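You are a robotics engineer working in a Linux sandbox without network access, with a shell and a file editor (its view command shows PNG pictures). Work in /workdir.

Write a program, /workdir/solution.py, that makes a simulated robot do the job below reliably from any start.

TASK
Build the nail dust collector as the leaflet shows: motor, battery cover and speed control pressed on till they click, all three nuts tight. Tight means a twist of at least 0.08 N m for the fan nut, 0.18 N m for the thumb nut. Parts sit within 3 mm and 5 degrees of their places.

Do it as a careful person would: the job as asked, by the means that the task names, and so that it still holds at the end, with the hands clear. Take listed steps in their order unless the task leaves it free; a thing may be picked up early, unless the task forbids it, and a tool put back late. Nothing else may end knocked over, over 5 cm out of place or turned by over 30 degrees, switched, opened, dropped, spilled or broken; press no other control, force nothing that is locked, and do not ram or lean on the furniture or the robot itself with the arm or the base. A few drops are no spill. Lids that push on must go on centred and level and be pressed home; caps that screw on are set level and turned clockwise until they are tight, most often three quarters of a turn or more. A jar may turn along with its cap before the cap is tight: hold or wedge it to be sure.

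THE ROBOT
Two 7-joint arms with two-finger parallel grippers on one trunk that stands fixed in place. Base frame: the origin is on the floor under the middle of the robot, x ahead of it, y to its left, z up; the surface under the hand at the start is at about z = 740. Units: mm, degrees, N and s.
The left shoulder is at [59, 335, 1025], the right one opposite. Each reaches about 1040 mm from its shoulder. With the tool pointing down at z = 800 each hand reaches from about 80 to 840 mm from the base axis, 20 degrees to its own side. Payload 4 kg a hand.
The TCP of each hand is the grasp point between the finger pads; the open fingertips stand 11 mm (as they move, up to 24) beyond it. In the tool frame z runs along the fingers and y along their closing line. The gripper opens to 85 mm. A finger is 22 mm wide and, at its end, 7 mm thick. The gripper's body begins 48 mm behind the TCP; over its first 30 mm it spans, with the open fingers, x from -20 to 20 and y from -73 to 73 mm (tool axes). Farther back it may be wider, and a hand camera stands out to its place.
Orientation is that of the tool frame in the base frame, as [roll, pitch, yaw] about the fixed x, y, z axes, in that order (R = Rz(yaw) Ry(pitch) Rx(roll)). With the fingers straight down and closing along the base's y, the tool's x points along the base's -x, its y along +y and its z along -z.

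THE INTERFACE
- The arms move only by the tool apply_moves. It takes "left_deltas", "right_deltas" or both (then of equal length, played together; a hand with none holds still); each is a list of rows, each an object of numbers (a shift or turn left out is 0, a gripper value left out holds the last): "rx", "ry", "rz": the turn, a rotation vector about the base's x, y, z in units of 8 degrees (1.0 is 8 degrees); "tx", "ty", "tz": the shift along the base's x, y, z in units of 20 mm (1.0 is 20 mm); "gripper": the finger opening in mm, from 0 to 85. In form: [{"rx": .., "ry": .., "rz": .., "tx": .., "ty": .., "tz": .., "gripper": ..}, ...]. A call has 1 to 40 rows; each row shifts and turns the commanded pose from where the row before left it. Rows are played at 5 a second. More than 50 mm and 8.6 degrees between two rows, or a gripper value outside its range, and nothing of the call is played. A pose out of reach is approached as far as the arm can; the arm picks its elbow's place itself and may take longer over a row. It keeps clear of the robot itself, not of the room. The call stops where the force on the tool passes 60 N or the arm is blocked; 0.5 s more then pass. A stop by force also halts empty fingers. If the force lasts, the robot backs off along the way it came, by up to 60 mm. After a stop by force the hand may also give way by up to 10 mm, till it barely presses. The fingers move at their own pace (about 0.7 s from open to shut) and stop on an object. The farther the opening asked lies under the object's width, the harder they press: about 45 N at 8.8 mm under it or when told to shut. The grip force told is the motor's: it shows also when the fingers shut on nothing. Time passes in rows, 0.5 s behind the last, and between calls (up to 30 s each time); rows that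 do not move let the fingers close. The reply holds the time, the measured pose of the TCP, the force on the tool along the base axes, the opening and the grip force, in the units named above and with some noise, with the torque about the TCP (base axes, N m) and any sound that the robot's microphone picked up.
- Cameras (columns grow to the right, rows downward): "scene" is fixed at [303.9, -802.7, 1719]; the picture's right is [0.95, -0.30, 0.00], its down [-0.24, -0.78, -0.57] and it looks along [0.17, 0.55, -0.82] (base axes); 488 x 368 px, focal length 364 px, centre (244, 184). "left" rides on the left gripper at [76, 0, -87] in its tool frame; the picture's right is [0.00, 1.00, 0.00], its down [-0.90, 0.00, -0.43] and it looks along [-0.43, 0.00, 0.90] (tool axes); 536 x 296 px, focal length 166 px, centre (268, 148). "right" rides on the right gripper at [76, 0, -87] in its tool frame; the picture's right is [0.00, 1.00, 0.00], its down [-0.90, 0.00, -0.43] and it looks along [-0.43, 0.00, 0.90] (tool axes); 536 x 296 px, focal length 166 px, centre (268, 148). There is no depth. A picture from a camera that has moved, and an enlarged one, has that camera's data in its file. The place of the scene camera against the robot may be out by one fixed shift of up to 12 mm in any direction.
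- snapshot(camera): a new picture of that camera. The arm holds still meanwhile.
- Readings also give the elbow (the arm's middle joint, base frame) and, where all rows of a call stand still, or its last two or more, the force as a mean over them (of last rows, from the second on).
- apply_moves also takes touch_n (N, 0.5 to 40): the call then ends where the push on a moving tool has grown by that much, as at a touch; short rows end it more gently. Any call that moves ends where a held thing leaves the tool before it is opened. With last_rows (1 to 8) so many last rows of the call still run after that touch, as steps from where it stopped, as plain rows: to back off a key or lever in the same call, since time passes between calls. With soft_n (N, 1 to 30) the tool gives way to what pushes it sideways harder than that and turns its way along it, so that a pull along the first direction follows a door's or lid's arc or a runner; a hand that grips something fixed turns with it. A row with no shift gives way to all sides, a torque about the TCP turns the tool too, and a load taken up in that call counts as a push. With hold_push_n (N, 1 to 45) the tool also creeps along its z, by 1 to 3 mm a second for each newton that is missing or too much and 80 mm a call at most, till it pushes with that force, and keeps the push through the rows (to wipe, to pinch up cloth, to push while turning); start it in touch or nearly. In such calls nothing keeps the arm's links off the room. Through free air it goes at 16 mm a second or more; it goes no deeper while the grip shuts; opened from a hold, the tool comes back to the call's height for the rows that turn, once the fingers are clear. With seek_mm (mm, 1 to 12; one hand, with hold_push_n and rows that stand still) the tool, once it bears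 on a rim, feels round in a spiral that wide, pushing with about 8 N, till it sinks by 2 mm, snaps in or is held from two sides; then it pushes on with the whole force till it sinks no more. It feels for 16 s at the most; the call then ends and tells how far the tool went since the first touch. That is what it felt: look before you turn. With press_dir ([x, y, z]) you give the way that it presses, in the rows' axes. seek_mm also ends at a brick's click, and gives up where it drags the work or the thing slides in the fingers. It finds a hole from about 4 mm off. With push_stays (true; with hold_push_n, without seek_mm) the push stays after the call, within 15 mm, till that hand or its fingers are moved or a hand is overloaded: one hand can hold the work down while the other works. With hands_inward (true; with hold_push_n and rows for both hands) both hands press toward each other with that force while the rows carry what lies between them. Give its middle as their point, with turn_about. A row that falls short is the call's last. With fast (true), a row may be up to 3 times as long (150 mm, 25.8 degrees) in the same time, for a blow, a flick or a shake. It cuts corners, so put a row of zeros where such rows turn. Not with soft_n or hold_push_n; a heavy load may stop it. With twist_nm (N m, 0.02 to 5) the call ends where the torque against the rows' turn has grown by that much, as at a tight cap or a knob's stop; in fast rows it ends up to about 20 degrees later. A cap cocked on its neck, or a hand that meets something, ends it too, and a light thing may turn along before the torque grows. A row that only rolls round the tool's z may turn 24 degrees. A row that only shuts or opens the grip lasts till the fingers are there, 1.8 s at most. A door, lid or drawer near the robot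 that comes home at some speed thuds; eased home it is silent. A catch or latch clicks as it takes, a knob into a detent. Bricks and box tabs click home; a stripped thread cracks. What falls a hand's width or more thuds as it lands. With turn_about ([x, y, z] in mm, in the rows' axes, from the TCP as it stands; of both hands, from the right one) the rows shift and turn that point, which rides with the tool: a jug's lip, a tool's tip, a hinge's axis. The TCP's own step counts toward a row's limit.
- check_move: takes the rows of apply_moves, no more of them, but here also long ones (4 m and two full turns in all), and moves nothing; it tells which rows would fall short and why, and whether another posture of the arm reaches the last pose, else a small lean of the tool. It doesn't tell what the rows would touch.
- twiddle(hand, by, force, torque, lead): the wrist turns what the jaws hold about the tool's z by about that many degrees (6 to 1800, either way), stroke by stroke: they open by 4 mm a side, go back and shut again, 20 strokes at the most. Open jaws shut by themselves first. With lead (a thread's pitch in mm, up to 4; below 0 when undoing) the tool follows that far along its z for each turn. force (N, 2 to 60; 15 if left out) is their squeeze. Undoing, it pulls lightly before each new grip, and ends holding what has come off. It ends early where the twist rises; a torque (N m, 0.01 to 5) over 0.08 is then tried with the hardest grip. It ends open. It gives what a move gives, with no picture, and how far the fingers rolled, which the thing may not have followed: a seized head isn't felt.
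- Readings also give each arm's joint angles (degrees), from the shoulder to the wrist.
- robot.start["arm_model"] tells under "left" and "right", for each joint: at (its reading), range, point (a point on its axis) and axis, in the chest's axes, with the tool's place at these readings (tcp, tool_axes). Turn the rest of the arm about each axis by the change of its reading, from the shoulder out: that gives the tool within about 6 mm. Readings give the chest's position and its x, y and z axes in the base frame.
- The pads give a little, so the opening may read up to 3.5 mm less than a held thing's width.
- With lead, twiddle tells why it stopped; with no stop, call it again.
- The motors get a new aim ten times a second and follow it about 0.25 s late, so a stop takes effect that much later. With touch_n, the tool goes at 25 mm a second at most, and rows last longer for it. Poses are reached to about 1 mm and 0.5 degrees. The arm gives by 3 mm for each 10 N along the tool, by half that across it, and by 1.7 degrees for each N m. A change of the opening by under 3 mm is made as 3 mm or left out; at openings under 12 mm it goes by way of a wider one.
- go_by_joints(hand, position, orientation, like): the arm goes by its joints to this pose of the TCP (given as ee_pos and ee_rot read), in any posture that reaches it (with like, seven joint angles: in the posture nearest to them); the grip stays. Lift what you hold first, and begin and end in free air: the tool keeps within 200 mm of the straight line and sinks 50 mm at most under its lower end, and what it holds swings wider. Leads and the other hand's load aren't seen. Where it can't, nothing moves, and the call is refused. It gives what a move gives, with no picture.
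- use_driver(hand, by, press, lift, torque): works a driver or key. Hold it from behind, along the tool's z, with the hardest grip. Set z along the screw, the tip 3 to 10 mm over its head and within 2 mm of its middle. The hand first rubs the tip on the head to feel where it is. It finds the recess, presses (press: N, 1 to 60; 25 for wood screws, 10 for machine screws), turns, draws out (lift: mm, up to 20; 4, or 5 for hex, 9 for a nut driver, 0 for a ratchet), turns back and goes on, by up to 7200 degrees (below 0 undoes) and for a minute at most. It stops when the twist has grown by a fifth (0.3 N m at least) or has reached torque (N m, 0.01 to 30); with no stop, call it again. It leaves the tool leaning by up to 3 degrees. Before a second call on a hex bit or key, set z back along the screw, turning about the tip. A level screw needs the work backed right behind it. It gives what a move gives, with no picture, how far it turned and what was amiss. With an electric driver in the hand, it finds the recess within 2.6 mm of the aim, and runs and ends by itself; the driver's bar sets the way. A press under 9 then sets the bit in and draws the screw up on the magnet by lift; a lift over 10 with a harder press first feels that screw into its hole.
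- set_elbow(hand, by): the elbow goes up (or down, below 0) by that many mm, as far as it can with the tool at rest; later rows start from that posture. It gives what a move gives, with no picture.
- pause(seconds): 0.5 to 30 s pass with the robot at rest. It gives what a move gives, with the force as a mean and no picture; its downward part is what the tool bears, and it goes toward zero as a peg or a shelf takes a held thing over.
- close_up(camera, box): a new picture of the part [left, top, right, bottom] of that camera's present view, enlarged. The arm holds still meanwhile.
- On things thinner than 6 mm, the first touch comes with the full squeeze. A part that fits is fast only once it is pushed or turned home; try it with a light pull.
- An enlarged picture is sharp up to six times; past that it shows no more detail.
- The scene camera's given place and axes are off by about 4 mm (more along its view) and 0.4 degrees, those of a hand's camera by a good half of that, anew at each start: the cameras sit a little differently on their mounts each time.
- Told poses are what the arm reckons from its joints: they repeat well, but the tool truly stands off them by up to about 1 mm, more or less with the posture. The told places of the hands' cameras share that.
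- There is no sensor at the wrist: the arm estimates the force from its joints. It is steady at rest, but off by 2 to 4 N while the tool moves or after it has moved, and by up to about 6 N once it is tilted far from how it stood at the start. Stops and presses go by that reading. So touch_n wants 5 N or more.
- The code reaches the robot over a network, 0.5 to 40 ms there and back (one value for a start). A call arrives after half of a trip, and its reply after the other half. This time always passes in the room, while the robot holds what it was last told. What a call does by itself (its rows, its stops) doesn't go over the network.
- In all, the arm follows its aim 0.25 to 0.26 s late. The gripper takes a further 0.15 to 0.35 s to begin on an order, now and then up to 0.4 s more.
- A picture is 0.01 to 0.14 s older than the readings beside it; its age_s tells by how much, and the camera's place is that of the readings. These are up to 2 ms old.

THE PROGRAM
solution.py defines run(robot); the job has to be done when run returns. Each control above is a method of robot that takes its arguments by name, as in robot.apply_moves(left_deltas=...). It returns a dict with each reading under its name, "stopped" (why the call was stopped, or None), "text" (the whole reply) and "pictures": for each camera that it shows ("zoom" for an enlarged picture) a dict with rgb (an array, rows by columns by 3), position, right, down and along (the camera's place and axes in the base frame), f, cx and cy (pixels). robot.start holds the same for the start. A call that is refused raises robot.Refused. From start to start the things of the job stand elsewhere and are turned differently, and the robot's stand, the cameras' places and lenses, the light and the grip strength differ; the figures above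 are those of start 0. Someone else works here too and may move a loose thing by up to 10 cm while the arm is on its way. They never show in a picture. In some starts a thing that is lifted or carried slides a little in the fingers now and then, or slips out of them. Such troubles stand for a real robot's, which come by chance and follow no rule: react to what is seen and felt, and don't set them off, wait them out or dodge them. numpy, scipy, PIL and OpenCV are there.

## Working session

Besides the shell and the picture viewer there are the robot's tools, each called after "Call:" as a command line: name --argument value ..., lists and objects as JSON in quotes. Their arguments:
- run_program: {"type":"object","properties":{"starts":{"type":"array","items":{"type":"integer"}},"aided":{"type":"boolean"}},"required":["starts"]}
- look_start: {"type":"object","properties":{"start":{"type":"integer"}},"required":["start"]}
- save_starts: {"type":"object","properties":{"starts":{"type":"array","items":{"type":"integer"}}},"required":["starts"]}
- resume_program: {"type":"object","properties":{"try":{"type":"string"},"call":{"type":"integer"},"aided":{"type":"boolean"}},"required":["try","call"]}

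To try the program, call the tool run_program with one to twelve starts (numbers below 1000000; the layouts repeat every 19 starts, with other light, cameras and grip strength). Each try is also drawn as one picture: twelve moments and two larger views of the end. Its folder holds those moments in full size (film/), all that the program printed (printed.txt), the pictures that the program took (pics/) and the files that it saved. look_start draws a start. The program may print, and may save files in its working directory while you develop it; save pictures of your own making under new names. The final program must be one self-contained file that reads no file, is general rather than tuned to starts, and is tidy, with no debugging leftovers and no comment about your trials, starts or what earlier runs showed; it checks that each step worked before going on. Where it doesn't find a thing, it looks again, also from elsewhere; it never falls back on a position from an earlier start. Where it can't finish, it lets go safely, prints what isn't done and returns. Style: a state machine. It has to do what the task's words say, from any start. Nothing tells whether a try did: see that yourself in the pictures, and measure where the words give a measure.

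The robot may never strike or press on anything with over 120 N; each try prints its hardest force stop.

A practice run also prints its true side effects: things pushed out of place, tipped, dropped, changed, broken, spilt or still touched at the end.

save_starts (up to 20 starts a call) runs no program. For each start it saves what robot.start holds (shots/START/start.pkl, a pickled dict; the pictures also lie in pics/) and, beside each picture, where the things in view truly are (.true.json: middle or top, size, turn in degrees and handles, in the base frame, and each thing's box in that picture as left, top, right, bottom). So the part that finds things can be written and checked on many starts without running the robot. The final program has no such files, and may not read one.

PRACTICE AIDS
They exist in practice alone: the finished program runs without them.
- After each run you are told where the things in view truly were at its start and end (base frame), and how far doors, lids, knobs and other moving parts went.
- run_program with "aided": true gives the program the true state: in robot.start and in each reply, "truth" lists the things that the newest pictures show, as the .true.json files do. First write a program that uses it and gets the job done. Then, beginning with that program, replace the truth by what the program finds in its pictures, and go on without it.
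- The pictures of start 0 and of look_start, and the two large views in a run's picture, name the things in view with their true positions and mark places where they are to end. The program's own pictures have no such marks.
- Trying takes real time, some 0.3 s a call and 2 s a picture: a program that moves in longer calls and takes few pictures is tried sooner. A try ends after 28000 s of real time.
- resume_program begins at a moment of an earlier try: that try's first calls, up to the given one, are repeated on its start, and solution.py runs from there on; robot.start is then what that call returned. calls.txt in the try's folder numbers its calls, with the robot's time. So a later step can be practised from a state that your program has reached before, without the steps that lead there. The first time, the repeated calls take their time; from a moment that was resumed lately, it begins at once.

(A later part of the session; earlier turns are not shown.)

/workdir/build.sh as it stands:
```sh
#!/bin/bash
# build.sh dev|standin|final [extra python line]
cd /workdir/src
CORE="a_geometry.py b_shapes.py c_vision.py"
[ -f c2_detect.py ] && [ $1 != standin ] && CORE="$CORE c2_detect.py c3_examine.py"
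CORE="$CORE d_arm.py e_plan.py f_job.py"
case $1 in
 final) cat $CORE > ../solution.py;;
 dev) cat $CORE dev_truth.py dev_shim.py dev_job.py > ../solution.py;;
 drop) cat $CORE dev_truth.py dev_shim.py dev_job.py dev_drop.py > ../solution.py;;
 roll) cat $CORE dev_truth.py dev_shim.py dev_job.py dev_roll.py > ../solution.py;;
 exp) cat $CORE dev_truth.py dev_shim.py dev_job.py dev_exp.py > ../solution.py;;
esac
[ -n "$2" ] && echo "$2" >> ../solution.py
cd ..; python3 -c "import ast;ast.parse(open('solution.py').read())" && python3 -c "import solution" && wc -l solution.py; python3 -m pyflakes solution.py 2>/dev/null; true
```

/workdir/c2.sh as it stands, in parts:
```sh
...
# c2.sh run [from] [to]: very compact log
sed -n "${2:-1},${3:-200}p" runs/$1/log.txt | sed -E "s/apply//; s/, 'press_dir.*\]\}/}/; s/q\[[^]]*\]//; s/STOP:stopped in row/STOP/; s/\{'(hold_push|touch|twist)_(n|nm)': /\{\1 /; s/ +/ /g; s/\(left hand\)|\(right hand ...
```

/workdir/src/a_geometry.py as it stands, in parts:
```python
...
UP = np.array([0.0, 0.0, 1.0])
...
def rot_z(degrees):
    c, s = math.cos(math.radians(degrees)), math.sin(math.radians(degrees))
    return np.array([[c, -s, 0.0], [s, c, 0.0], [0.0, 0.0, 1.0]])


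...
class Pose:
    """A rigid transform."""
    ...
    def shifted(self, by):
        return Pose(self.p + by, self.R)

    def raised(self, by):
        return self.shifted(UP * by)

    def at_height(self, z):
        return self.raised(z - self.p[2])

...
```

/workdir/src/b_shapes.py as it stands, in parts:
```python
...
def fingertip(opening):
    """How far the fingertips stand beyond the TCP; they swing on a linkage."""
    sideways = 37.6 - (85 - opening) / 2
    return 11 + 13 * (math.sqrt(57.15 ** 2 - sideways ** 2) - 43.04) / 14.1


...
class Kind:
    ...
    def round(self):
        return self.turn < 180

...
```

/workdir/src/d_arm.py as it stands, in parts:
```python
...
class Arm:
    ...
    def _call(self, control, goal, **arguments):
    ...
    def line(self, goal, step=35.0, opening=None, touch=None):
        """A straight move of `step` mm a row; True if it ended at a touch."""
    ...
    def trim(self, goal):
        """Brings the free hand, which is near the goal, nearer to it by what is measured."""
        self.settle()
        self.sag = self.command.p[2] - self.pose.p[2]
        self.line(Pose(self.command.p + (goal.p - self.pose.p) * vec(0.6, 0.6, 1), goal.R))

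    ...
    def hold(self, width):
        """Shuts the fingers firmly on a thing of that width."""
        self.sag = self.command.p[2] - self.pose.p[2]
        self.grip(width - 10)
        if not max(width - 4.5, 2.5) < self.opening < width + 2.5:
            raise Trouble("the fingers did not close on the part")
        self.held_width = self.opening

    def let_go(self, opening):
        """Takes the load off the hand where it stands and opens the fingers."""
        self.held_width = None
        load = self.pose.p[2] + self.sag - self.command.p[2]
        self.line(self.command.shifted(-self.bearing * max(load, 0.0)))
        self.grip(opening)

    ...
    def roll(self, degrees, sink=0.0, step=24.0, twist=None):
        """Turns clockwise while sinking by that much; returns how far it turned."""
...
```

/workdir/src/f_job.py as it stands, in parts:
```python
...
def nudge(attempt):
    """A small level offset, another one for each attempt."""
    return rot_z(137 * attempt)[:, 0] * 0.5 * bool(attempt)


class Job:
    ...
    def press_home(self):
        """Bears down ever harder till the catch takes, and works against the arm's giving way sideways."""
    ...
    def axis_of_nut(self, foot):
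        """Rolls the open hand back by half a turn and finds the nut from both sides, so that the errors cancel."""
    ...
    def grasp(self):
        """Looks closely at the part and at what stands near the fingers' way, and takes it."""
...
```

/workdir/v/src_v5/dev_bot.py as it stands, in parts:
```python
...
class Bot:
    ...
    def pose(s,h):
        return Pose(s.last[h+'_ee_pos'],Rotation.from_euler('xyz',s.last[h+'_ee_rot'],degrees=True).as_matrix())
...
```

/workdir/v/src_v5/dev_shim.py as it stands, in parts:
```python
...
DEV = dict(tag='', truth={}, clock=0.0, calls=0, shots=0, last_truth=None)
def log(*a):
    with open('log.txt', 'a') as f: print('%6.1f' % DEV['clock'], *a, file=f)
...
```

```bash
cd /workdir && grep -nE "== SCREW" runs/043_start5[245]/log.txt; sed -n '/== SCREW/,$p' runs/043_start52/log.txt | grep -v "  T " | head -24 | sed -E "s/apply//; s/ +/ /g" | cut -c1-170; grep -n "def path" -A22 src/a_geometry.py; grep -n "def nearest" -A14 src/a_geometry.py; grep -n "def postures" -A32 src/a_geometry.py
```

```text
runs/043_start52/log.txt:261: 420.0 == SCREW @225 2 fan nut
runs/043_start54/log.txt:191: 300.8 == SCREW @169 2 fan nut
runs/043_start55/log.txt:226: 361.6 == SCREW @196 2 fan nut
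 420.0 == SCREW @225 2 fan nut
 420.8 #226 l 1r d(-2.1 1.1 -7.0 rz0) -> [640.7 33.3 812.8] yaw 116.8 ln 0.2 F [-0.4 -2.4 8.5] Mz -0.05 w 24.0/45 q[ 46 66 55 55 -50 78 -120] 
 422.5 #228 l 6r d(0.0 0.0 -0.2 rz-72) {'twist_nm': 0.45} -> [639.8 33.5 812.3] yaw 45.0 ln 0.4 F [-1.1 -3.3 8.9] Mz 0.15 w 24.0/44 q[ 43 63 42 55 -39 73 -53] 
 424.4 #230 l 6r d(0.0 0.0 -0.2 rz-72) {'twist_nm': 0.45} -> [639.9 33.9 812.2] yaw -27.1 ln 0.3 F [-2.2 -0.3 7.9] Mz 0.09 w 24.0/44 q[ 38 60 28 55 -26 70 14] 
 426.1 #232 l 6r d(0.0 0.0 -0.2 rz-72) {'twist_nm': 0.45} -> [640.3 34.2 812. ] yaw -98.8 ln 0.4 F [ 0.7 -1.6 5.8] Mz 0.01 w 24.0/45 q[ 32 59 13 55 -12 67 78] 
 427.9 #234 l 6r d(0.0 0.0 -0.2 rz-72) {'twist_nm': 0.45} -> [640.7 34.1 811.8] yaw -171.0 ln 0.4 F [ 0. -0.5 7.5] Mz 0.11 w 24.0/45 q[ 26 59 -2 54 2 67 143] 
 428.7 #236 l 1r d(2.1 -1.1 7.3 rz0) -> [640.8 34. 811.8] yaw -171.1 ln 0.2 F [ 0.8 -0.3 -1.4] Mz 0.01 w 24.0/44 q[ 26 59 -3 54 2 67 143] 
 430.1 #237 l 2r d(0.0 0.0 0.0 rz0) g33 -> [641.1 33.6 812.8] yaw -171.1 ln 0.2 F [-0.5 0. -0.3] Mz 0.13 w 33.1/0 q[ 26 59 -3 53 2 68 143] 
 431.2 #238 l 3r d(0.0 0.0 0.0 rz0) -> [641.1 33.6 812.7] yaw -171.1 ln 0.2 F [-0.4 0. -0.2] Mz 0.14 w 33.1/0 q[ 26 59 -3 53 2 67 143] 
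 431.2 FIT fan nut v45 sup 0.95 seen 0.74 d [0.32, -0.47, 0.0] [0.0, 0.0, -0.0] at [640.5 33.6 786.7] yaw -168.1 | truth-fit [-0.5, 0.4, -0.2] tilt 0 yaw -13.0 z [787.0, 
 434.7 #240 l 8r d(0.0 0.0 0.0 rz180) -> [641.2 33.5 813.1] yaw 8.9 ln 0.3 F [-0.8 -0.8 -0.3] Mz 0.07 w 33.1/0 q[ 47 68 60 55 -55 81 -10] 
 435.8 #241 l 3r d(0.0 0.0 0.0 rz0) -> [641.2 33.7 812.9] yaw 8.7 ln 0.3 F [-0.9 -0.6 -0.1] Mz 0.05 w 33.1/0 q[ 47 68 60 55 -54 80 -10] 
 435.8 FIT fan nut v46 sup 0.96 seen 0.73 d [0.36, -0.42, 0.0] [0.0, 0.0, -0.0] at [640.5 33.7 786.7] yaw -168.1 | truth-fit [-0.5, 0.3, -0.2] tilt 0 yaw -13.0 z [787.0, 
 435.8 AXIS [0.34, -0.44, 5.7]
 438.4 #243 l 5r d(0.0 0.0 0.0 rz108) -> [641.2 33.8 813. ] yaw 117.0 ln 0.1 F [ 0.3 -0.6 0.8] Mz 0.06 w 33.1/0 q[ 50 73 73 55 -66 87 -115] 
 439.5 #244 l 3r d(0.0 0.0 0.0 rz0) -> [641.2 33.8 813.1] yaw 117.0 ln 0.1 F [ 0.3 -0.6 1. ] Mz 0.06 w 33.1/0 q[ 50 73 73 55 -66 87 -115] 
 440.3 #245 l 1r d(-0.4 -0.1 -1.0 rz0) -> [640.9 34. 812.1] yaw 117.0 ln 0.1 F [ 0. -1. 0.1] Mz -0.04 w 33.1/0 q[ 50 73 73 55 -66 87 -115] 
 441.9 #247 l 2r d(0.0 0.0 0.0 rz0) g15 -> [640.4 33.8 812.1] yaw 117.0 ln 0.1 F [-1.7 -1.1 -0.2] Mz 0.02 w 25.9/51 q[ 50 73 73 55 -66 87 -115] 
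 442.7 #249 l 1r d(-2.1 1.0 -7.0 rz0) -> [640. 33.8 812.2] yaw 116.9 ln 0.2 F [ 0. -1.9 8.7] Mz 0.02 w 25.9/51 q[ 50 72 73 55 -66 87 -115] 
 444.4 #251 l 6r d(0.0 0.0 -0.2 rz-72) {'twist_nm': 0.45} -> [639.9 33.9 811.9] yaw 45.0 ln 0.6 F [-1.3 -1.9 8.7] Mz -0.03 w 25.9/51 q[ 44 64 47 56 -43 75 -50] heard: pop
 446.2 #253 l 6r d(0.0 0.0 -0.2 rz-72) {'twist_nm': 0.45} -> [640.1 33.8 811.8] yaw -26.8 ln 0.4 F [-1.3 -0.1 8.4] Mz 0.03 w 25.9/51 q[ 40 61 34 55 -31 71 16] 
 448.0 #255 l 6r d(0.0 0.0 -0.2 rz-72) {'twist_nm': 0.45} -> [640.3 34. 811.7] yaw -99.0 ln 0.3 F [-1.2 -1.8 8.1] Mz 0.07 w 25.9/51 q[ 34 60 19 54 -18 69 82] 
 449.8 #257 l 6r d(0.0 0.0 -0.2 rz-72) {'twist_nm': 0.45} -> [640.1 34. 811.5] yaw -171.0 ln 0.4 F [-0.6 -1.2 6.8] Mz 0.01 w 25.9/51 q[ 29 59 5 54 -5 67 146] 
 451.4 #259 l 1r d(2.1 -1.1 7.2 rz0) -> [640.5 33.5 812.5] yaw -170.9 ln 0.1 F [-1.6 0. 1.8] Mz 0.04 w 25.9/51 q[ 29 59 5 53 -5 68 146] 
175:    def path(self, start, end, splits=3):
176-        """Postures up to `end` between which the tool keeps near a straight line."""
177-        tools = [self.tool(q) for q in np.linspace(start, end, 9)]
178-        points = np.array([tool.p for tool in tools])
179-        chord = np.linspace(points[0], points[-1], 25)
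180-        stray = np.linalg.norm(points[:, None] - chord, axis=2).min(1).max()
181-        if splits and (stray > 90 or points[:, 2].min() < chord[:, 2].min() - 12):
182-            halfway, pose = (start + end) / 2, self.within_reach(Pose(chord[12], tools[4].R))
183-            for middle in self.nearest(pose, halfway, halfway[2]) if pose else ():
184-                return self.path(start, middle, splits - 1) + self.path(middle, end, splits - 1)
185-        return [end]
186-
187-    def within_reach(self, tool, pivot=None):
188-        """The pose, leaned about the TCP or a pivot as far as it takes, or None."""
189-        pivot = tool.p if pivot is None else pivot
190-        axis = rot_z(self.azimuth(tool.p)) @ vec(0, -1, 0)
191-        for lean in sorted(range(48, -49, -4), key=abs):
192-            turn = from_rotvec(axis * lean)
193-            leaned = Pose(pivot + turn @ (tool.p - pivot), turn @ tool.R)
194-            if self.reaches(leaned):
195-                return leaned
196-        return None
197-
170:    def nearest(self, tool, q, third_joint=0.0):
171-        """The postures for this pose, the one that takes the least wrist motion from q first."""
172-        return sorted(self.postures(tool, third_joint),
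173-                      key=lambda other: norm((other - q)[4:6]) + 3 * abs(other[2] - third_joint))
174-
175-    def path(self, start, end, splits=3):
176-        """Postures up to `end` between which the tool keeps near a straight line."""
177-        tools = [self.tool(q) for q in np.linspace(start, end, 9)]
178-        points = np.array([tool.p for tool in tools])
179-        chord = np.linspace(points[0], points[-1], 25)
180-        stray = np.linalg.norm(points[:, None] - chord, axis=2).min(1).max()
181-        if splits and (stray > 90 or points[:, 2].min() < chord[:, 2].min() - 12):
182-            halfway, pose = (start + end) / 2, self.within_reach(Pose(chord[12], tools[4].R))
183-            for middle in self.nearest(pose, halfway, halfway[2]) if pose else ():
184-                return self.path(start, middle, splits - 1) + self.path(middle, end, splits - 1)
140:    def postures(self, tool, third_joint=0.0):
141-        """Elbow-up joint angles for this pose that keep off the joints' ends and the other arm."""
142-        wrist = tool.p - self.hand * tool.R[:, 2]
143-        other = self.shoulder * vec(1, -1, 1)
144-        if min(norm((point - other)[:2]) for point in (wrist, tool.p)) < 340:
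145-            return
146-        wrist = wrist - self.shoulder
147-        cosine = (wrist @ wrist - self.upper ** 2 - self.fore ** 2) / (2 * self.upper * self.fore)
148-        elbow, s = math.degrees(math.acos(np.clip(cosine, -1, 1))), self.side
149-        if not 19 < elbow < self.limits[3, 1] - 1:
150-            return
151-        for swivel in s * third_joint + vec(0, 20, -20, 40, -40):
152-            v = rot_z(swivel) @ (vec(0, 0, self.upper) + rot_y(elbow) @ vec(0, 0, self.fore))
153-            ahead = wrist[0] ** 2 + wrist[1] ** 2 - v[1] ** 2
154-            if ahead <= 0:
155-                continue
156-            lift = heading((wrist[2], math.sqrt(ahead))) - heading((v[2], v[0]))
157-            swing = heading(wrist) - heading((math.sqrt(ahead), v[1]))
158-            m = (rot_z(swing) @ rot_y(lift) @ rot_z(swivel) @ rot_y(elbow)).T @ tool.R
159-            bend = math.degrees(math.acos(np.clip(m[2, 2], -1, 1)))
160-            twist, roll = heading(m[:, 2]), heading((-m[2, 0], m[2, 1])) - 180
161-            for flip in (0, 180):
162-                q = wrap(vec(-s * swing, lift, s * swivel, elbow, s * twist + flip,
163-                             -bend if flip else bend, s * roll + flip))
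164-                if abs(q[4]) < 125 and np.all(np.abs(q) < self.limits[:, 1] - (8, 8, 8, 0, 8, 4, 10)):
165-                    yield q
166-
167-    def reaches(self, tool):
168-        return next(self.postures(tool), None) is not None
169-
170-    def nearest(self, tool, q, third_joint=0.0):
171-        """The postures for this pose, the one that takes the least wrist motion from q first."""
172-        return sorted(self.postures(tool, third_joint),
```

```bash
cd /workdir && cat > exp.py <<'EOF'
move = job.move; move.placed = True
start = Pose(arm.pose.p, arm.command.R); thread = job.thread_left
shallow = move.grasp.p[2] - move.part.kind.tips - fingertip(move.grasp.width)
def pure(deg, sink):
    goal = Pose(arm.command.p - UP * sink, rot_z(-deg) @ arm.command.R)
    q = arm.joints.copy(); q[6] += deg * (1 if arm.name == 'left' else -1) * DEV.get('sgn', 1)
    arm._call(arm.robot.go_by_joints, goal, hand=arm.name, position=goal.p.tolist(), orientation=Rotation.from_matrix(goal.R).as_euler('xyz', True).tolist(), like=q.tolist())
def turn(mode, deg, sink=0.0):
    if mode == 'pure': pure(deg, sink)
    else: arm.roll(deg, sink, mode)
W = move.grasp.width
# first stroke as usual, then the axis
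arm.line(arm.command.shifted(arm.bearing * 7)); arm.roll(288, 0.8, 12); arm.let_go(W + 8)
axis = job.axis_of_nut(job.goal().p[2] + thread - 0.8); start = Pose((*axis[:2], start.p[2] - 0.8 - (shallow if shallow > 1.5 else 0)), start.R)
arm.roll(-108); arm.trim(start); arm.hold(W)
def relatch():
    n = 0
    while not job.ear.latched and n < 6:
        job.relatch(); arm.let_go(W + 8); n += 1
        arm.trim(Pose(here.p, arm.command.R).shifted(nudge(job.presses))); arm.hold(W)
    if n: log('RELATCH', n, job.ear.latched)
    if n:
        arm.let_go(W + 8); arm.trim(Pose(here.p, arm.command.R)); arm.hold(W)
here = start
res = {}
for rep in range(DEV.get('reps', 3)):
    for name, (push, mode) in DEV['variants'].items():
        for deg in (288, -288):
            relatch()
            if not job.ear.latched: raise SystemExit
            arm.line(arm.command.shifted(arm.bearing * push), step=DEV.get('pstep', 35)); f0 = arm.force; p0 = job.ear.latched
            turn(mode, deg, deg / 360); p1 = job.ear.latched; f1 = arm.force; z = arm.pose.p - here.p
            arm.let_go(W + 8)
            log('RES', name, deg, 'F %.0f %.0f' % (f0, f1), z.round(1), p0, p1, job.ear.latched)
            here = start.raised(-0.8) if deg > 0 else start
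            arm.trim(Pose(here.p, arm.command.R)); arm.hold(W)
EOF
./build.sh exp "DEV.update(resume=('043_start52', 225), joints=True, reps=3, variants=dict(pure=(7,'pure'), base=(7,12), hard=(18,12), slow=(7,7.2)))"
```

```text
2426 solution.py
```

Call:
resume_program --try "043_start52" --call 225 --aided true

```text
start 52: the program ran to its end; ended at 678 s after 125 calls; force stops 0; side effects: dc fan is still touched; dc spinner is still touched; picture: runs/044_start52/film.png
truly, at the start (base frame, mm): fan wheel middle [542.0, 396.0, 748.0], turned 121.0 degrees; battery middle [405.0, -191.0, 772.0], turned -112.0 degrees; battery middle [440.0, -49.0, 772.0], turned 34.0 degrees; battery middle [645.0, -269.0, 772.0], turned 32.0 degrees; pleated filter middle [502.0, -205.0, 752.0], turned -87.0 degrees; pleated filter middle [530.0, -309.0, 752.0], turned -86.0 degrees; top grille middle [768.0, 337.0, 748.0], turned -129.0 degrees; wrist pad middle [580.0, -444.0, 755.0], turned -50.0 degrees; fan motor middle [416.0, 166.0, 758.0], turned 111.0 degrees; fan nut middle [774.0, -67.0, 746.0], turned 78.0 degrees; battery cover middle [797.0, -344.0, 756.0], turned -69.0 degrees; speed control middle [497.0, 168.0, 748.0], turned 117.0 degrees; thumb nut middle [617.0, 157.0, 746.0], turned -31.0 degrees; thumb nut middle [650.0, -169.0, 746.0], turned -96.0 degrees; collector housing middle [615.0, -1.0, 788.0], turned -90.0 degrees; battery rack middle [705.0, -210.0, 751.0], turned -90.0 degrees
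truly, at the end (base frame, mm): fan wheel middle [640.0, 35.0, 772.0], turned 83.0 degrees; battery middle [405.0, -191.0, 772.0], turned -112.0 degrees; battery middle [440.0, -49.0, 772.0], turned 34.0 degrees; battery middle [645.0, -269.0, 772.0], turned 32.0 degrees; pleated filter middle [502.0, -205.0, 752.0], turned -87.0 degrees; pleated filter middle [530.0, -309.0, 752.0], turned -86.0 degrees; top grille middle [768.0, 337.0, 748.0], turned -129.0 degrees; wrist pad middle [580.0, -444.0, 755.0], turned -50.0 degrees; fan motor middle [640.0, 34.0, 768.0], turned -30.0 degrees; fan nut middle [640.0, 34.0, 792.0], turned 76.0 degrees; battery cover middle [797.0, -344.0, 756.0], turned -69.0 degrees; speed control middle [497.0, 168.0, 748.0], turned 117.0 degrees; thumb nut middle [617.0, 157.0, 746.0], turned -31.0 degrees; thumb nut middle [650.0, -169.0, 746.0], turned -96.0 degrees; collector housing middle [615.0, -1.0, 788.0], turned -90.0 degrees; battery rack middle [705.0, -210.0, 751.0], turned -90.0 degrees
the fan motor has come loose
the fan motor has come loose
```

```bash
cd /workdir && grep -E "RES|RELATCH|Error|Trouble|go_by|REFUSED" runs/044_start52/log.txt | sed -E "s/ +/ /g" | cut -c1-170; tail -8 runs/044_start52/log.txt | cut -c1-200
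```

```text
 455.7 #240 l go_by -> [640.5 33.9 811.1] yaw -170.8 ln 0.6 F [-0.5 -2.1 8. ] Mz -0.01 w 25.6/50 q[ 49 70 67 56 -61 83 172] 
 457.8 RES pure 288 F 10 8 [ 0.3 -0.1 -1. ] True True True
 477.0 #247 l go_by -> [640. 34.5 811.8] yaw 116.8 ln 0.4 F [ 0.8 -1.5 9.7] Mz 0.00 w 25.6/54 q[ 49 70 65 56 -59 82 -116] 
 479.1 RES pure -288 F 8 10 [-0.2 0.5 0.5] False False True
 492.1 RES base 288 F 10 6 [ 0.2 0.4 -0.9] True True True
 504.0 RES base -288 F 8 10 [-0.3 0.7 0.4] True True True
 515.4 RES hard 288 F 20 18 [-0.4 0.3 -3.4] True True True
 527.0 RES hard -288 F 20 20 [-0.3 0.7 -0.4] True True True
 541.5 RES slow 288 F 10 7 [-0.2 -0.5 -1. ] True False True
 556.1 RES slow -288 F 9 10 [-0.3 -0.5 1.8] True True True
 575.1 #296 l go_by -> [639.7 33.5 810.9] yaw -171.1 ln 0.3 F [-1.4 -2.4 9.2] Mz 0.09 w 24.0/43 q[ 45 65 51 55 -46 76 167] 
 577.2 RES pure 288 F 9 9 [-0.5 -0.5 -1.2] True True True
 597.2 #303 l go_by -> [640.3 33.4 811.9] yaw 116.6 ln 0.2 F [ 0.2 -0.6 8.4] Mz 0.02 w 24.0/54 q[ 45 65 51 55 -46 77 -121] heard: pop 
 599.1 RES pure -288 F 9 8 [ 0.1 -0.6 0.6] True False True
 612.5 RES base 288 F 9 7 [-0.4 -0.2 -1. ] True True True
 624.1 RES base -288 F 8 10 [-0.4 -0.4 0.9] True True True
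 637.7 RES hard 288 F 22 20 [-0.3 0.4 -1.1] True True False
 raise Trouble("the hand ran into something")
<run_path>.Trouble: the hand ran into something
               ^^^^^^^^^^^^^^^^^^^^^^^^^^^^^^^^^^^^^^^^^^^^^^^^^^^^^^^^^
  File "solution.py", line 1197, in _play
    self._call(self.robot.apply_moves, goal, **{f"{self.name}_deltas": rows}, **options)
    ~~~~~~~~~~^^^^^^^^^^^^^^^^^^^^^^^^^^^^^^^^^^^^^^^^^^^^^^^^^^^^^^^^^^^^^^^^^^^^^^^^^^
  File "solution.py", line 1192, in _call
    raise Trouble("the hand ran into something")
<run_path>.Trouble: the hand ran into something
```

```bash
cd /workdir && for n in 246 279 303 ; do :; done; grep -B3 -A2 -E "heard" runs/044_start52/log.txt | sed -E "s/apply//; s/, 'press_dir.*\]\}/}/; s/q\[[^]]*\]//; s/ +/ /g; s/0\.0 /0 /g; s/^ ?[0-9.]+ #/#/" | cut -c1-150 | head -64
```

```text
#243 l 3r d(0 0 0 rz0) -> [640.7 33.8 811.1] yaw -171.3 ln 0.3 F [-0.6 -1.5 -0.3] Mz 0.05 w 33.6/0 
#244 l 1r d(-0.3 0.1 0.2 rz0) -> [640.7 33.8 811.1] yaw -171.3 ln 0.3 F [-0.6 -1.4 -0.6] Mz 0.05 w 33.6/0 
#245 l 2r d(0 0 0 rz0) g15 -> [640.7 33.8 811.2] yaw -171.3 ln 0.3 F [-0.3 -1.5 -0.2] Mz 0.05 w 25.6/54 
#246 l 1r d(-2.1 1.0 -7.0 rz0) -> [640.2 34.1 811.1] yaw -171.3 ln 0.3 F [ 1.7 -2.9 7.8] Mz 0.09 w 25.6/54 heard: pop 
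#247 l go_by -> [640. 34.5 811.8] yaw 116.8 ln 0.4 F [ 0.8 -1.5 9.7] Mz 0.00 w 25.6/54 
#248 l 1r d(2.0 -1.0 6.9 rz0) -> [640.2 34.3 811.8] yaw 116.9 ln 0.1 F [ 0.2 -1.7 1.4] Mz -0.01 w 25.6/53 
#249 l 2r d(0 0 0 rz0) g33 -> [640.2 34.3 811.7] yaw 116.9 ln 0.1 F [-0.1 -1.6 0.9] Mz -0.02 w 33.6/0 heard: snap 
 479.1 RES pure -288 F 8 10 [-0.2 0.5 0.5] False False True
#250 l 3r d(0 0 0 rz0) -> [640.2 34.3 811.8] yaw 116.9 ln 0.1 F [ 0. -1.7 1.1] Mz -0.02 w 33.6/0 
--
#279 l 1r d(0.6 -0.6 2.2 rz0) -> [639.5 33.6 811.8] yaw 117.0 ln 0.1 F [-1.6 -0.6 1.2] Mz 0.01 w 33.1/0 
#280 l 2r d(0 0 0 rz0) g15 -> [640.3 33.9 812. ] yaw 117.0 ln 0.1 F [0.7 0.3 1.1] Mz 0.04 w 24.0/44 
#281 l 1r d(-2.1 1.0 -7.0 rz0) -> [640.2 34. 812. ] yaw 117.0 ln 0.2 F [1.3 0.1 9.9] Mz 0.02 w 24.0/43 
#282 l 40r d(0 0 -0.8 rz-288) -> [640. 33.5 811.1] yaw -171.0 ln 0.4 F [ 1. -1.1 7.2] Mz -0.01 w 24.0/43 heard: pop 
#283 l 1r d(2.1 -1.1 7.1 rz0) -> [639.9 33.5 811.2] yaw -171.0 ln 0.4 F [ 2.3 -1.5 -0.7] Mz 0.00 w 24.0/43 
#284 l 2r d(0 0 0 rz0) g33 -> [639.9 33.6 811.1] yaw -171.0 ln 0.3 F [-1.2 -0.1 0.2] Mz 0.07 w 33.1/0 heard: snap 
 541.5 RES slow 288 F 10 7 [-0.2 -0.5 -1. ] True False True
#285 l 3r d(0 0 0 rz0) -> [640. 33.6 811.2] yaw -171.0 ln 0.3 F [-1.1 -0.3 0.2] Mz 0.07 w 33.1/0 
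--
#300 l 1r d(-0.1 -0.3 0.4 rz0) -> [640.3 34.4 810.9] yaw -171.1 ln 0.3 F [-0.7 -1. -0.6] Mz 0.02 w 33.1/0 
#301 l 2r d(0 0 0 rz0) g15 -> [640.5 33.4 811.1] yaw -171.1 ln 0.2 F [-0.6 -1. -0.2] Mz -0.04 w 24.0/53 
#302 l 1r d(-2.1 1.1 -7.0 rz0) -> [640.4 33.4 811.1] yaw -171.2 ln 0.4 F [ 0. -1.9 9. ] Mz -0.02 w 24.0/53 
#303 l go_by -> [640.3 33.4 811.9] yaw 116.6 ln 0.2 F [ 0.2 -0.6 8.4] Mz 0.02 w 24.0/54 heard: pop 
#304 l 1r d(2.1 -1.1 7.2 rz0) -> [640.5 33.3 811.9] yaw 116.7 ln 0.2 F [-0.2 0.4 0.1] Mz 0.04 w 24.0/53 
#305 l 2r d(0 0 0 rz0) g33 -> [640.6 33.1 813. ] yaw 116.7 ln 0.2 F [-0.6 0. -0.4] Mz -0.02 w 32.9/0 heard: snap 
 599.1 RES pure -288 F 9 8 [ 0.1 -0.6 0.6] True False True
#306 l 3r d(0 0 0 rz0) -> [640.6 33.1 812.9] yaw 116.7 ln 0.2 F [-0.4 0. -0.4] Mz -0.03 w 32.9/0 
--
#323 l 1r d(-5.3 2.7 -18.0 rz0) -> [639.7 33.8 812.2] yaw 116.6 ln 1.1 F [ 1.7 -1.2 22.2] Mz -0.01 w 24.0/53 
#324 l 24r d(0 0 -0.8 rz-288) -> [639.9 34.4 811. ] yaw -170.9 ln 1.2 F [ 0.3 -2.2 19.6] Mz 0.03 w 24.0/54 
#325 l 1r d(5.4 -2.8 18.4 rz0) -> [640.3 34.2 811. ] yaw -171.1 ln 0.5 F [ 0.3 -1.8 -3.6] Mz 0.11 w 24.0/53 
#326 l 2r d(0 0 0 rz0) g33 -> [640.4 33.9 811.9] yaw -171.0 ln 0.2 F [-0.2 -1.6 -0.8] Mz 0.10 w 32.9/0 heard: pop 
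 637.7 RES hard 288 F 22 20 [-0.3 0.4 -1.1] True True False
#327 l 3r d(0 0 0 rz0) -> [640.4 33.8 812.2] yaw -171.0 ln 0.2 F [-0.4 -1.5 -0.6] Mz 0.10 w 32.9/0 
--
#333 l 7r d(0.8 -0.5 0 rz-0) {'hold_push_n': 19} -> [639.8 34.4 811.1] yaw -171.0 ln 0.8 F [-0.5 -1.2 20.5] Mz 0.00 w 24.0/44 
#334 l 7r d(1.0 -0.6 0 rz-0) {'hold_push_n': 26} -> [640.4 33.6 810.7] yaw -171.3 ln 0.4 F [-0.7 -1.5 27.6] Mz -0.03 w 24.0/43 
#335 l 7r d(0.4 0.2 0 rz0) {'hold_push_n': 33} -> [640.2 33.7 805.9] yaw -171.2 ln 0.6 F [ 0.5 -1.1 33.3] Mz 0.01 w 24.0/53 
#336 l 7r d(0.6 0.1 0 rz0) {'hold_push_n': 39} -> [640.6 34.3 805.1] yaw -171.2 ln 0.3 F [-0.6 -0.4 41.8] Mz 0.06 w 24.0/53 heard: snap 
#337 l 7r d(-2.8 0.8 0 rz-0) {'hold_push_n': 3} -> [639.6 35.1 805.2] yaw -171.0 ln 0.7 F [ 2.9 -2.9 2.4] Mz 0.02 w 24.0/52 heard: pop 
#338 l 1r d(0.2 -0.1 0.8 rz0) -> [639.5 35. 805.2] yaw -171.0 ln 0.7 F [ 2.7 -2.3 1.7] Mz 0.05 w 24.0/53 
#339 l 2r d(0 0 0 rz0) g33 -> [639.5 35. 805.2] yaw -171.0 ln 0.7 F [-1. -1.3 0.2] Mz 0.06 w 32.9/0 
```

```bash
cd /workdir && grep -n "def fan_shape\|FAN = \|^FAN\b" -A14 src/b_shapes.py | head -50; grep -n "STEPS = " -A22 src/b_shapes.py; for s in 52 54 55 49; do grep -m1 -B3 "heard: snap" runs/043_start$s/log.txt | sed -E "s/apply//; s/, 'press_dir.*\]\}/}/; s/q\[[^]]*\]//; s/ +/ /g; s/0\.0 /0 /g; s/^ ?[0-9.]+ #/#/" | cut -c1-150 | tail -2; done
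```

```text
209:def fan_shape():
210-    shape = Shape().cylinder(14.8, 0, 16.8)
211-    for blade in range(7):
212-        corners = vec((22, 6.2, 7), (52.6, 14.3, 7.3), (52.9, -16.2, 0.9), (22, -8.7, 0.5))
213-        corners = corners @ rot_z(blade * 360 / 7).T
214-        shape.block((corners[:2, :2], 7.3), (corners[:2, :2], 6), (corners[2:, :2], 0), (corners[2:, :2], 1.3))
215-        for a, b in zip(corners, corners[1:]):
216-            shape.line(a, b)
217-    return shape.circle(14.8, 16.8).circle(4.3, 16.8)
218-
219-
220-def nut_shape(height, collar):
221-    shape = Shape(2.0).cylinder(12.5, collar, height)
222-    if collar:
223-        shape.prism(ring(6.8, 16), 0, collar).circle(6.8, 0)
--
354:FAN = Kind("fan wheel", fan_shape(), {"grey"}, 360 / 7, 30, 9)
355-FAN_NUT = Kind("fan nut", nut_shape(11, 0), {"red"}, 0, 25, 2.5,
356-               ((25, ALONG_Y, (0, 0, 2.5)), (11, ALONG_Z, (3, 0, 5.5))))
357-BATTERY = Kind("battery", battery_shape(), {"blue"}, 0, 18, 51,
358-               ((18, ALONG_Y, (0, 0, 38)), (18, ALONG_Y, (0, 0, 12)), (65, ALONG_Z, (0, 0, 32))))
359-COVER = Kind("battery cover", cover_shape(), {"pink"}, 180, 34, 15,
360-             ((34, ALONG_Y, (0, 0, 10)), (34, ALONG_Y, (27, 0, 16)), (33, ALONG_Z, (0, 10, 16.5))))
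361-KNOB = Kind("speed control", knob_shape(), {"grey"}, 0, 24, 4,
362-            ((24, ALONG_Y, (0, 0, 5)), (16.4, ALONG_Z, (3, 0, 8.2))))
363-FILTER = Kind("filter", filter_shape(), {"teal"}, 180, 6, 15.5,
364-              ((68, ALONG_X, (0, 0, 8)), (68, ALONG_X, (0, 45, 8)), (13.5, ALONG_Z, (24, 35, 6.7))))
365-GRILLE = Kind("grille", grille_shape(), {"grey"}, 180, 6, 5)
366-THUMB_NUT = Kind("thumb nut", nut_shape(11.6, 3), {"gold", "wood"}, 0, 25, 2.5,
367-                 ((25, ALONG_Y, (0, 0, 5)), (11.6, ALONG_Z, (3, 0, 5.8))))
368-PAD = Kind("wrist pad", pad_shape(), {"pink"}, 180, 43, 19,
389:STEPS = (
390-    Step(MOTOR, upright(0, 0, 6), 6, 1.4, clicks=True),
391-    Step(FAN, upright(0, 0, 24), 26),
392-    Step(FAN_NUT, upright(0, 0, 41), 9, 6.5, screws=True),
393-    Step(BATTERY, upright(48, -124, 5), 43),
394-    Step(BATTERY, upright(24, -124, 5), 43),
395-    Step(BATTERY, upright(0, -124, 5), 43),
396-    Step(COVER, upright(24, -124, 42), 28, 5.5, clicks=True),
397-    Step(KNOB, upright(-47, -124, 42), 10, 1.3, clicks=True),
398-    Step(FILTER, upright(0, 34.7, 56, 90), 27),
399-    Step(FILTER, upright(0, -34.7, 56, 90), 27),
400-    Step(GRILLE, upright(0, 0, 83, 90), 14),
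401-    Step(THUMB_NUT, upright(0, 78, 86), 11, 6.4, screws=True),
402-    Step(THUMB_NUT, upright(0, -78, 86), 11, 6.4, screws=True),
403-    Step(PAD, upright(-101.5, 0, 52, 90), 17, 17, sinks=True),
404-)
#105 l 7r d(0.3 -0.3 0 rz-0) {'hold_push_n': 26} -> [639.5 33.6 789.4] yaw -44.8 ln 0.5 F [-3.4 1.6 29.3] Mz 0.12 w 14.4/1 
#106 l 7r d(0.2 -0.1 0 rz-0) {'hold_push_n': 33} -> [639.4 33.9 788.4] yaw -45.1 ln 0.3 F [-4.1 2.3 36.4] Mz -0.06 w 14.4/1 heard: snap 
#106 l 7r d(0.3 0.2 0 rz-0) {'hold_push_n': 26} -> [541.5 -16.4 790.1] yaw -45.5 ln 0.2 F [-1.7 2.6 27.5] Mz -0.09 w 14.4/0 
#107 l 7r d(0.1 0.3 0 rz0) {'hold_push_n': 33} -> [541.2 -16. 789.3] yaw -45.1 ln 0.2 F [-1.9 1.4 35.1] Mz -0.10 w 14.8/1 heard: snap 
#134 l 7r d(0.5 -0.4 0 rz0) {'hold_push_n': 19} -> [641.3 84.7 788.7] yaw -44.6 ln 0.5 F [-0.8 -0.2 20.8] Mz -0.01 w 14.4/0 
#135 l 7r d(0.3 -0.2 0 rz-0) {'hold_push_n': 26} -> [641.4 85.1 788. ] yaw -44.6 ln 0.1 F [-1.6 2.3 28.1] Mz -0.01 w 14.8/1 heard: snap 
#148 l 7r d(0.1 0 0 rz0) {'hold_push_n': 26} -> [590.7 33.3 789.4] yaw -45.1 ln 0.4 F [-2.1 1.1 28.6] Mz 0.11 w 13.7/0 
#149 l 7r d(0.2 0 0 rz0) {'hold_push_n': 33} -> [590.5 33.1 788.5] yaw -44.7 ln 0.1 F [-2.9 2. 36. ] Mz 0.13 w 14.1/1 heard: snap 
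```

```bash
cd /workdir && cat > exp.py <<'EOF'
move = job.move; move.placed = True
start = Pose(arm.pose.p, arm.command.R); thread = job.thread_left
shallow = move.grasp.p[2] - move.part.kind.tips - fingertip(move.grasp.width)
W = move.grasp.width
arm.line(arm.command.shifted(arm.bearing * 7)); arm.roll(288, 0.8, 12); arm.let_go(W + 8)
axis = job.axis_of_nut(job.goal().p[2] + thread - 0.8); start = Pose((*axis[:2], start.p[2] - 0.8 - (shallow if shallow > 1.5 else 0)), start.R)
arm.roll(-108); arm.trim(start)
def back():
    arm.grip(W + 8); arm.line(arm.command.at_height(start.p[2] + 1)); arm.trim(Pose(start.p, arm.command.R))
def unlatch():
    arm.hold(W); arm.line(arm.command.raised(7), step=2); arm.line(arm.command.raised(-12), step=2, touch=5); arm.let_go(W + 8); back()
def hub(opening):
    arm.grip(opening); arm.trim(Pose(start.p, arm.command.R))
    arm.line(arm.command.raised(-14), step=2, touch=6); job.press_home()
    arm.line(arm.command.raised(8), step=4)
def grip():
    arm.hold(W); job.relatch(); arm.let_go(W + 8)
for rep in range(DEV.get('reps', 3)):
    for name in DEV['variants']:
        if job.ear.latched: unlatch()
        if job.ear.latched: log('RES still latched'); continue
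        c0 = DEV['calls']
        try: grip() if name == 'grip' else hub(name)
        except Trouble as t: log('RES trouble', t); arm.let_go(W + 8)
        back()
        log('RES', name, job.ear.latched, 'calls', c0, DEV['calls'])
    arm.roll(48); arm.trim(Pose(start.p, arm.command.R))
EOF
./build.sh exp "DEV.update(resume=('043_start52', 225), reps=5, variants=[27.5, 27.5, 'grip'])"
```

```text
2426 solution.py
```

Call:
resume_program --try "043_start52" --call 225 --aided true

```text
start 52: the program ran to its end; ended at 833 s after 309 calls; force stops 0; side effects: none; picture: runs/045_start52/film.png
truly, at the start (base frame, mm): fan wheel middle [542.0, 396.0, 748.0], turned 121.0 degrees; battery middle [405.0, -191.0, 772.0], turned -112.0 degrees; battery middle [440.0, -49.0, 772.0], turned 34.0 degrees; battery middle [645.0, -269.0, 772.0], turned 32.0 degrees; pleated filter middle [502.0, -205.0, 752.0], turned -87.0 degrees; pleated filter middle [530.0, -309.0, 752.0], turned -86.0 degrees; top grille middle [768.0, 337.0, 748.0], turned -129.0 degrees; wrist pad middle [580.0, -444.0, 755.0], turned -50.0 degrees; fan motor middle [416.0, 166.0, 758.0], turned 111.0 degrees; fan nut middle [774.0, -67.0, 746.0], turned 78.0 degrees; battery cover middle [797.0, -344.0, 756.0], turned -69.0 degrees; speed control middle [497.0, 168.0, 748.0], turned 117.0 degrees; thumb nut middle [617.0, 157.0, 746.0], turned -31.0 degrees; thumb nut middle [650.0, -169.0, 746.0], turned -96.0 degrees; collector housing middle [615.0, -1.0, 788.0], turned -90.0 degrees; battery rack middle [705.0, -210.0, 751.0], turned -90.0 degrees
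truly, at the end (base frame, mm): fan wheel middle [640.0, 35.0, 772.0], turned 81.0 degrees; battery middle [405.0, -191.0, 772.0], turned -112.0 degrees; battery middle [440.0, -49.0, 772.0], turned 34.0 degrees; battery middle [645.0, -269.0, 772.0], turned 32.0 degrees; pleated filter middle [502.0, -205.0, 752.0], turned -87.0 degrees; pleated filter middle [530.0, -309.0, 752.0], turned -86.0 degrees; top grille middle [768.0, 337.0, 748.0], turned -129.0 degrees; wrist pad middle [580.0, -444.0, 755.0], turned -50.0 degrees; fan motor middle [641.0, 35.0, 768.0], turned -29.0 degrees; fan nut middle [641.0, 35.0, 792.0], turned -7.0 degrees; battery cover middle [797.0, -344.0, 756.0], turned -69.0 degrees; speed control middle [497.0, 168.0, 748.0], turned 117.0 degrees; thumb nut middle [617.0, 157.0, 746.0], turned -31.0 degrees; thumb nut middle [650.0, -169.0, 746.0], turned -96.0 degrees; collector housing middle [616.0, 0.0, 788.0], turned -89.0 degrees; battery rack middle [705.0, -210.0, 751.0], turned -90.0 degrees
the fan motor has come loose
the fan motor has come loose
the fan motor has come loose
the fan motor has come loose
```

```bash
cd /workdir && grep -E "RES|Error|heard: snap" runs/045_start52/log.txt | sed -E "s/apply//; s/, 'press_dir.*\]\}/}/; s/q\[[^]]*\]//; s/ +/ /g; s/0\.0 /0 /g; s/^ ?[0-9.]+ #/#/" | cut -c1-150
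```

```text
#245 l 7r d(0.8 -0.5 0 rz0) {'hold_push_n': 33} -> [639.9 34.1 804.2] yaw 116.7 ln 0.4 F [-1.6 0.1 35.6] Mz 0.04 w 26.8/5 heard: snap 
 460 RES 27.5 True calls 237 251
#268 l 7r d(0.6 -0.6 0 rz-0) {'hold_push_n': 33} -> [640.8 33.7 804.1] yaw 117.1 ln 0.3 F [-1.1 -1.1 34.6] Mz 0.02 w 27.1/8 heard: snap 
 489.8 RES 27.5 True calls 260 274
 526.1 RES grip False calls 283 300
#311 l 7r d(2.1 -0.7 0 rz-0) {'hold_push_n': 33} -> [639.2 34.8 804.8] yaw 69.1 ln 0.2 F [-2.9 0.7 1.8] Mz -0.02 w 25.6/2 STOP:stopped in row 4 (left 
 548.4 RES 27.5 True calls 303 317
#334 l 7r d(2.6 -0.7 0 rz0) {'hold_push_n': 33} -> [638.3 33.8 803.9] yaw 68.9 ln 0.2 F [-11.1 2.4 38.2] Mz 0.13 w 29.5/8 heard: snap 
 578.2 RES 27.5 True calls 326 340
#357 l 7r d(0.6 0.6 0 rz0) {'hold_push_n': 39} -> [641.1 34.5 805.1] yaw 68.7 ln 0.4 F [ 6.1 -2.3 37.5] Mz 0.08 w 24.0/53 heard: snap 
#360 l 2r d(0 0 0 rz0) g33 -> [640.1 34.8 805.2] yaw 68.9 ln 0.9 F [ 0.5 -0.5 -0.1] Mz 0.05 w 32.9/0 heard: snap 
 611.4 RES grip True calls 349 364
 625.0 RES still latched
 635.5 RES still latched
 646.1 RES still latched
#414 l 7r d(0.7 0.6 0 rz0) {'hold_push_n': 33} -> [641. 34.1 804.2] yaw -26.8 ln 0.6 F [-1.5 -2.2 36.6] Mz -0.08 w 25.9/6 heard: snap 
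 680 RES 27.5 True calls 406 420
#438 l 7r d(-0.6 -1.5 0 rz-0) {'hold_push_n': 39} -> [643.1 38.8 795.4] yaw -26.9 ln 0.9 F [ 4.4 9.8 31.9] Mz 0.10 w 44.4/46 heard: snap 
 713.2 RES 27.5 True calls 429 444
 740.3 RES trouble the hand ran into something
 745.9 RES grip False calls 453 468
#478 l 7r d(0.3 -0.4 0 rz-0) {'hold_push_n': 26} -> [638.6 34.8 795. ] yaw -74.3 ln 0.8 F [ 2.5 -2.3 24.9] Mz -0.10 w 28.8/16 heard: snap 
 767.1 RES 27.5 True calls 471 484
#501 l 7r d(1.8 0.1 0 rz0) {'hold_push_n': 33} -> [639.9 33.6 803.9] yaw -74.5 ln 0.9 F [-9.3 -0.3 38.1] Mz 0.07 w 27.6/7 heard: snap 
 797.1 RES 27.5 True calls 493 507
#524 l 7r d(0 -0.4 0 rz-1) {'hold_push_n': 39} -> [641.3 34.6 805.3] yaw -74.2 ln 1.3 F [ 4.2 -1.4 40. ] Mz 0.08 w 24.0/52 heard: snap 
#527 l 2r d(0 0 0 rz0) g33 -> [638.4 35.2 804.2] yaw -74.4 ln 0.9 F [-1. -0.5 0.2] Mz 0.04 w 32.9/0 heard: snap 
 829.8 RES grip True calls 516 531
```

```bash
cd /workdir && grep -B3 -A1 -E "hold_push.*STOP" runs/045_start52/log.txt | sed -E "s/apply//; s/, 'press_dir.*\]\}/}/; s/q\[[^]]*\]//; s/ +/ /g; s/0\.0 /0 /g; s/^ ?[0-9.]+ #/#/" | cut -c1-220; grep -h -E "hold_push.*STOP" runs/0[23]*/log.txt | sed -E 's/.*STOP://; s/row [0-9]+//' | sort | uniq -c; grep -h -c "hold_push" runs/0[23]*/log.txt | paste -sd+ | bc; grep -n "#311\|^311" runs/045_start52/calls.txt | cut -c1-600
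```

```text
#308 l 7r d(0 0 0 rz-0) {'hold_push_n': 12} -> [638.6 34.5 804.9] yaw 68.9 ln 0.4 F [-2.8 0.4 12.6] Mz 0.04 w 28.1/2 
#309 l 7r d(1.8 -0.7 0 rz0) {'hold_push_n': 19} -> [638.1 34.2 804.4] yaw 68.7 ln 0.3 F [-5.7 0.7 23.4] Mz 0.09 w 27.1/8 
#310 l 7r d(2.3 -0.4 0 rz0) {'hold_push_n': 26} -> [638.3 34.5 804.3] yaw 69.1 ln 0.2 F [-8.3 0.8 30.2] Mz 0.13 w 27.1/10 
#311 l 7r d(2.1 -0.7 0 rz-0) {'hold_push_n': 33} -> [639.2 34.8 804.8] yaw 69.1 ln 0.2 F [-2.9 0.7 1.8] Mz -0.02 w 25.6/2 STOP:stopped in row 4 (left hand): the held thing left the tool; the comman heard: snap 
#312 l 7r d(-6.2 1.8 0 rz-0) {'hold_push_n': 3} -> [636.9 36.2 804.7] yaw 69.1 ln 1.0 F [ 5.2 -1.9 1.6] Mz 0.00 w 26.4/4 
--
#412 l 7r d(1.1 0.4 0 rz-0) {'hold_push_n': 19} -> [640.6 33.8 804.7] yaw -26.8 ln 0.7 F [-0.1 -0.5 20.3] Mz 0.01 w 27.6/4 
#413 l 7r d(1.0 0.5 0 rz-0) {'hold_push_n': 26} -> [640.9 33.7 803.9] yaw -27.2 ln 0.7 F [-0.2 -0.7 26.8] Mz -0.01 w 29.2/5 
#414 l 7r d(0.7 0.6 0 rz0) {'hold_push_n': 33} -> [641. 34.1 804.2] yaw -26.8 ln 0.6 F [-1.5 -2.2 36.6] Mz -0.08 w 25.9/6 heard: snap 
#415 l 7r d(-2.8 -1.5 0 rz-0) {'hold_push_n': 3} -> [640.3 33.8 805. ] yaw -26.9 ln 0.6 F [-1.8 -1.5 -0.5] Mz 0.08 w 27.6/0 STOP:stopped in row 7 (left hand): the held thing left the tool; the comman 
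#416 l 2r d(0 0 8.0 rz0) -> [640.5 33.5 812.8] yaw -26.8 ln 0.7 F [-0.9 -1. -0.8] Mz -0.02 w 27.6/0 
--
#436 l 7r d(0.2 -2.0 0 rz0) {'hold_push_n': 26} -> [641.4 35.7 804.1] yaw -26.5 ln 0.5 F [-1.3 2.9 28.6] Mz 0.06 w 27.1/10 
#437 l 7r d(-0.3 -1.8 0 rz-0) {'hold_push_n': 33} -> [641.7 35.4 803.8] yaw -26.5 ln 0.6 F [-2. 4.7 36.7] Mz 0.04 w 27.6/11 
#438 l 7r d(-0.6 -1.5 0 rz-0) {'hold_push_n': 39} -> [643.1 38.8 795.4] yaw -26.9 ln 0.9 F [ 4.4 9.8 31.9] Mz 0.10 w 44.4/46 heard: snap 
#439 l 7r d(-0.3 5.7 0 rz1) {'hold_push_n': 3} -> [639.3 33. 805.2] yaw -26.6 ln 0.8 F [-1.3 -0.6 -0.1] Mz -0.04 w 27.6/1 STOP:stopped in row 7 (left hand): the held thing left the tool; the comman 
#440 l 2r d(0 0 8.0 rz0) -> [639.7 32.7 812.2] yaw -26.6 ln 0.8 F [-1.2 -0.3 -0.6] Mz 0.09 w 27.6/0 
--
#459 l 7r d(0.6 0 0 rz-0) {'hold_push_n': 26} -> [640.3 33.2 811.5] yaw -26.8 ln 1.3 F [-2.8 -0.4 27.9] Mz 0.07 w 24.0/43 
#460 l 7r d(-0.2 0.2 0 rz0) {'hold_push_n': 33} -> [639.7 33. 807. ] yaw -26.6 ln 1.1 F [ 0.3 -0.3 33. ] Mz 0.12 w 24.0/53 
#461 l 7r d(0.4 0.4 0 rz-0) {'hold_push_n': 39} -> [639.6 33.1 805.2] yaw -26.5 ln 1.2 F [ 0.6 -1. 41.2] Mz 0.07 w 24.0/53 
#462 l 7r d(0.5 0.3 0 rz-0) {'hold_push_n': 45} -> [639.2 33.4 805.3] yaw -26.5 ln 0.9 F [-2.3 0.6 2. ] Mz 0.10 w 24.0/52 STOP:stopped in row 7 (left hand): the arm was blocked (hand on something o 
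 740.3 RES trouble the hand ran into something
      4 stopped in  (left hand): the arm was blocked (hand on something o 
      2 stopped in  (left hand): the held thing left the tool; the comman 
      8 stopped in  (right hand): the arm was blocked (hand on something  
      1 stopped in  (right hand): the arm was blocked (hand on something  heard: snap 
311:311 541.8 s apply_movesbash: bc: command not found
```

```bash
cd /workdir && sed -i 's/arm.line(arm.command.raised(-14), step=2, touch=6); job.press_home()/arm.line(arm.command.raised(-8), step=4, touch=6) or arm.line(arm.command.raised(-16), step=2, touch=6); job.press_home()/; s/arm.roll(48)/arm.roll(17)/; s/arm.command.raised(7), step=2/arm.command.raised(10), step=2/; s/arm.command.raised(-12), step=2, touch=5/arm.command.raised(-15), step=2, touch=5/; s/arm.line(arm.command.raised(8), step=4)/arm.line(arm.command.raised(16), step=4)/' exp.py && ./build.sh exp "DEV.update(resume=('043_start52', 225), reps=12, variants=[35])"
```

```text
2426 solution.py
```

Call:
resume_program --try "043_start52" --call 225 --aided true

```text
start 52: the program ran to its end; ended at 773 s after 280 calls; force stops 0; side effects: none; picture: runs/046_start52/film.png
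truly, at the start (base frame, mm): fan wheel middle [542.0, 396.0, 748.0], turned 121.0 degrees; battery middle [405.0, -191.0, 772.0], turned -112.0 degrees; battery middle [440.0, -49.0, 772.0], turned 34.0 degrees; battery middle [645.0, -269.0, 772.0], turned 32.0 degrees; pleated filter middle [502.0, -205.0, 752.0], turned -87.0 degrees; pleated filter middle [530.0, -309.0, 752.0], turned -86.0 degrees; top grille middle [768.0, 337.0, 748.0], turned -129.0 degrees; wrist pad middle [580.0, -444.0, 755.0], turned -50.0 degrees; fan motor middle [416.0, 166.0, 758.0], turned 111.0 degrees; fan nut middle [774.0, -67.0, 746.0], turned 78.0 degrees; battery cover middle [797.0, -344.0, 756.0], turned -69.0 degrees; speed control middle [497.0, 168.0, 748.0], turned 117.0 degrees; thumb nut middle [617.0, 157.0, 746.0], turned -31.0 degrees; thumb nut middle [650.0, -169.0, 746.0], turned -96.0 degrees; collector housing middle [615.0, -1.0, 788.0], turned -90.0 degrees; battery rack middle [705.0, -210.0, 751.0], turned -90.0 degrees
truly, at the end (base frame, mm): fan wheel middle [639.0, 29.0, 773.0], turned 84.0 degrees; battery middle [405.0, -191.0, 772.0], turned -112.0 degrees; battery middle [440.0, -49.0, 772.0], turned 34.0 degrees; battery middle [645.0, -269.0, 772.0], turned 32.0 degrees; pleated filter middle [502.0, -205.0, 752.0], turned -87.0 degrees; pleated filter middle [530.0, -309.0, 752.0], turned -86.0 degrees; top grille middle [768.0, 337.0, 748.0], turned -129.0 degrees; wrist pad middle [580.0, -444.0, 755.0], turned -50.0 degrees; fan motor middle [641.0, 29.0, 768.0], turned -30.0 degrees; fan nut middle [641.0, 29.0, 792.0], turned -21.0 degrees; battery cover middle [797.0, -344.0, 756.0], turned -69.0 degrees; speed control middle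 [497.0, 168.0, 748.0], turned 117.0 degrees; thumb nut middle [617.0, 157.0, 746.0], turned -31.0 degrees; thumb nut middle [650.0, -169.0, 746.0], turned -96.0 degrees; collector housing middle [615.0, -5.0, 788.0], turned -91.0 degrees; battery rack middle [705.0, -210.0, 751.0], turned -90.0 degrees
```

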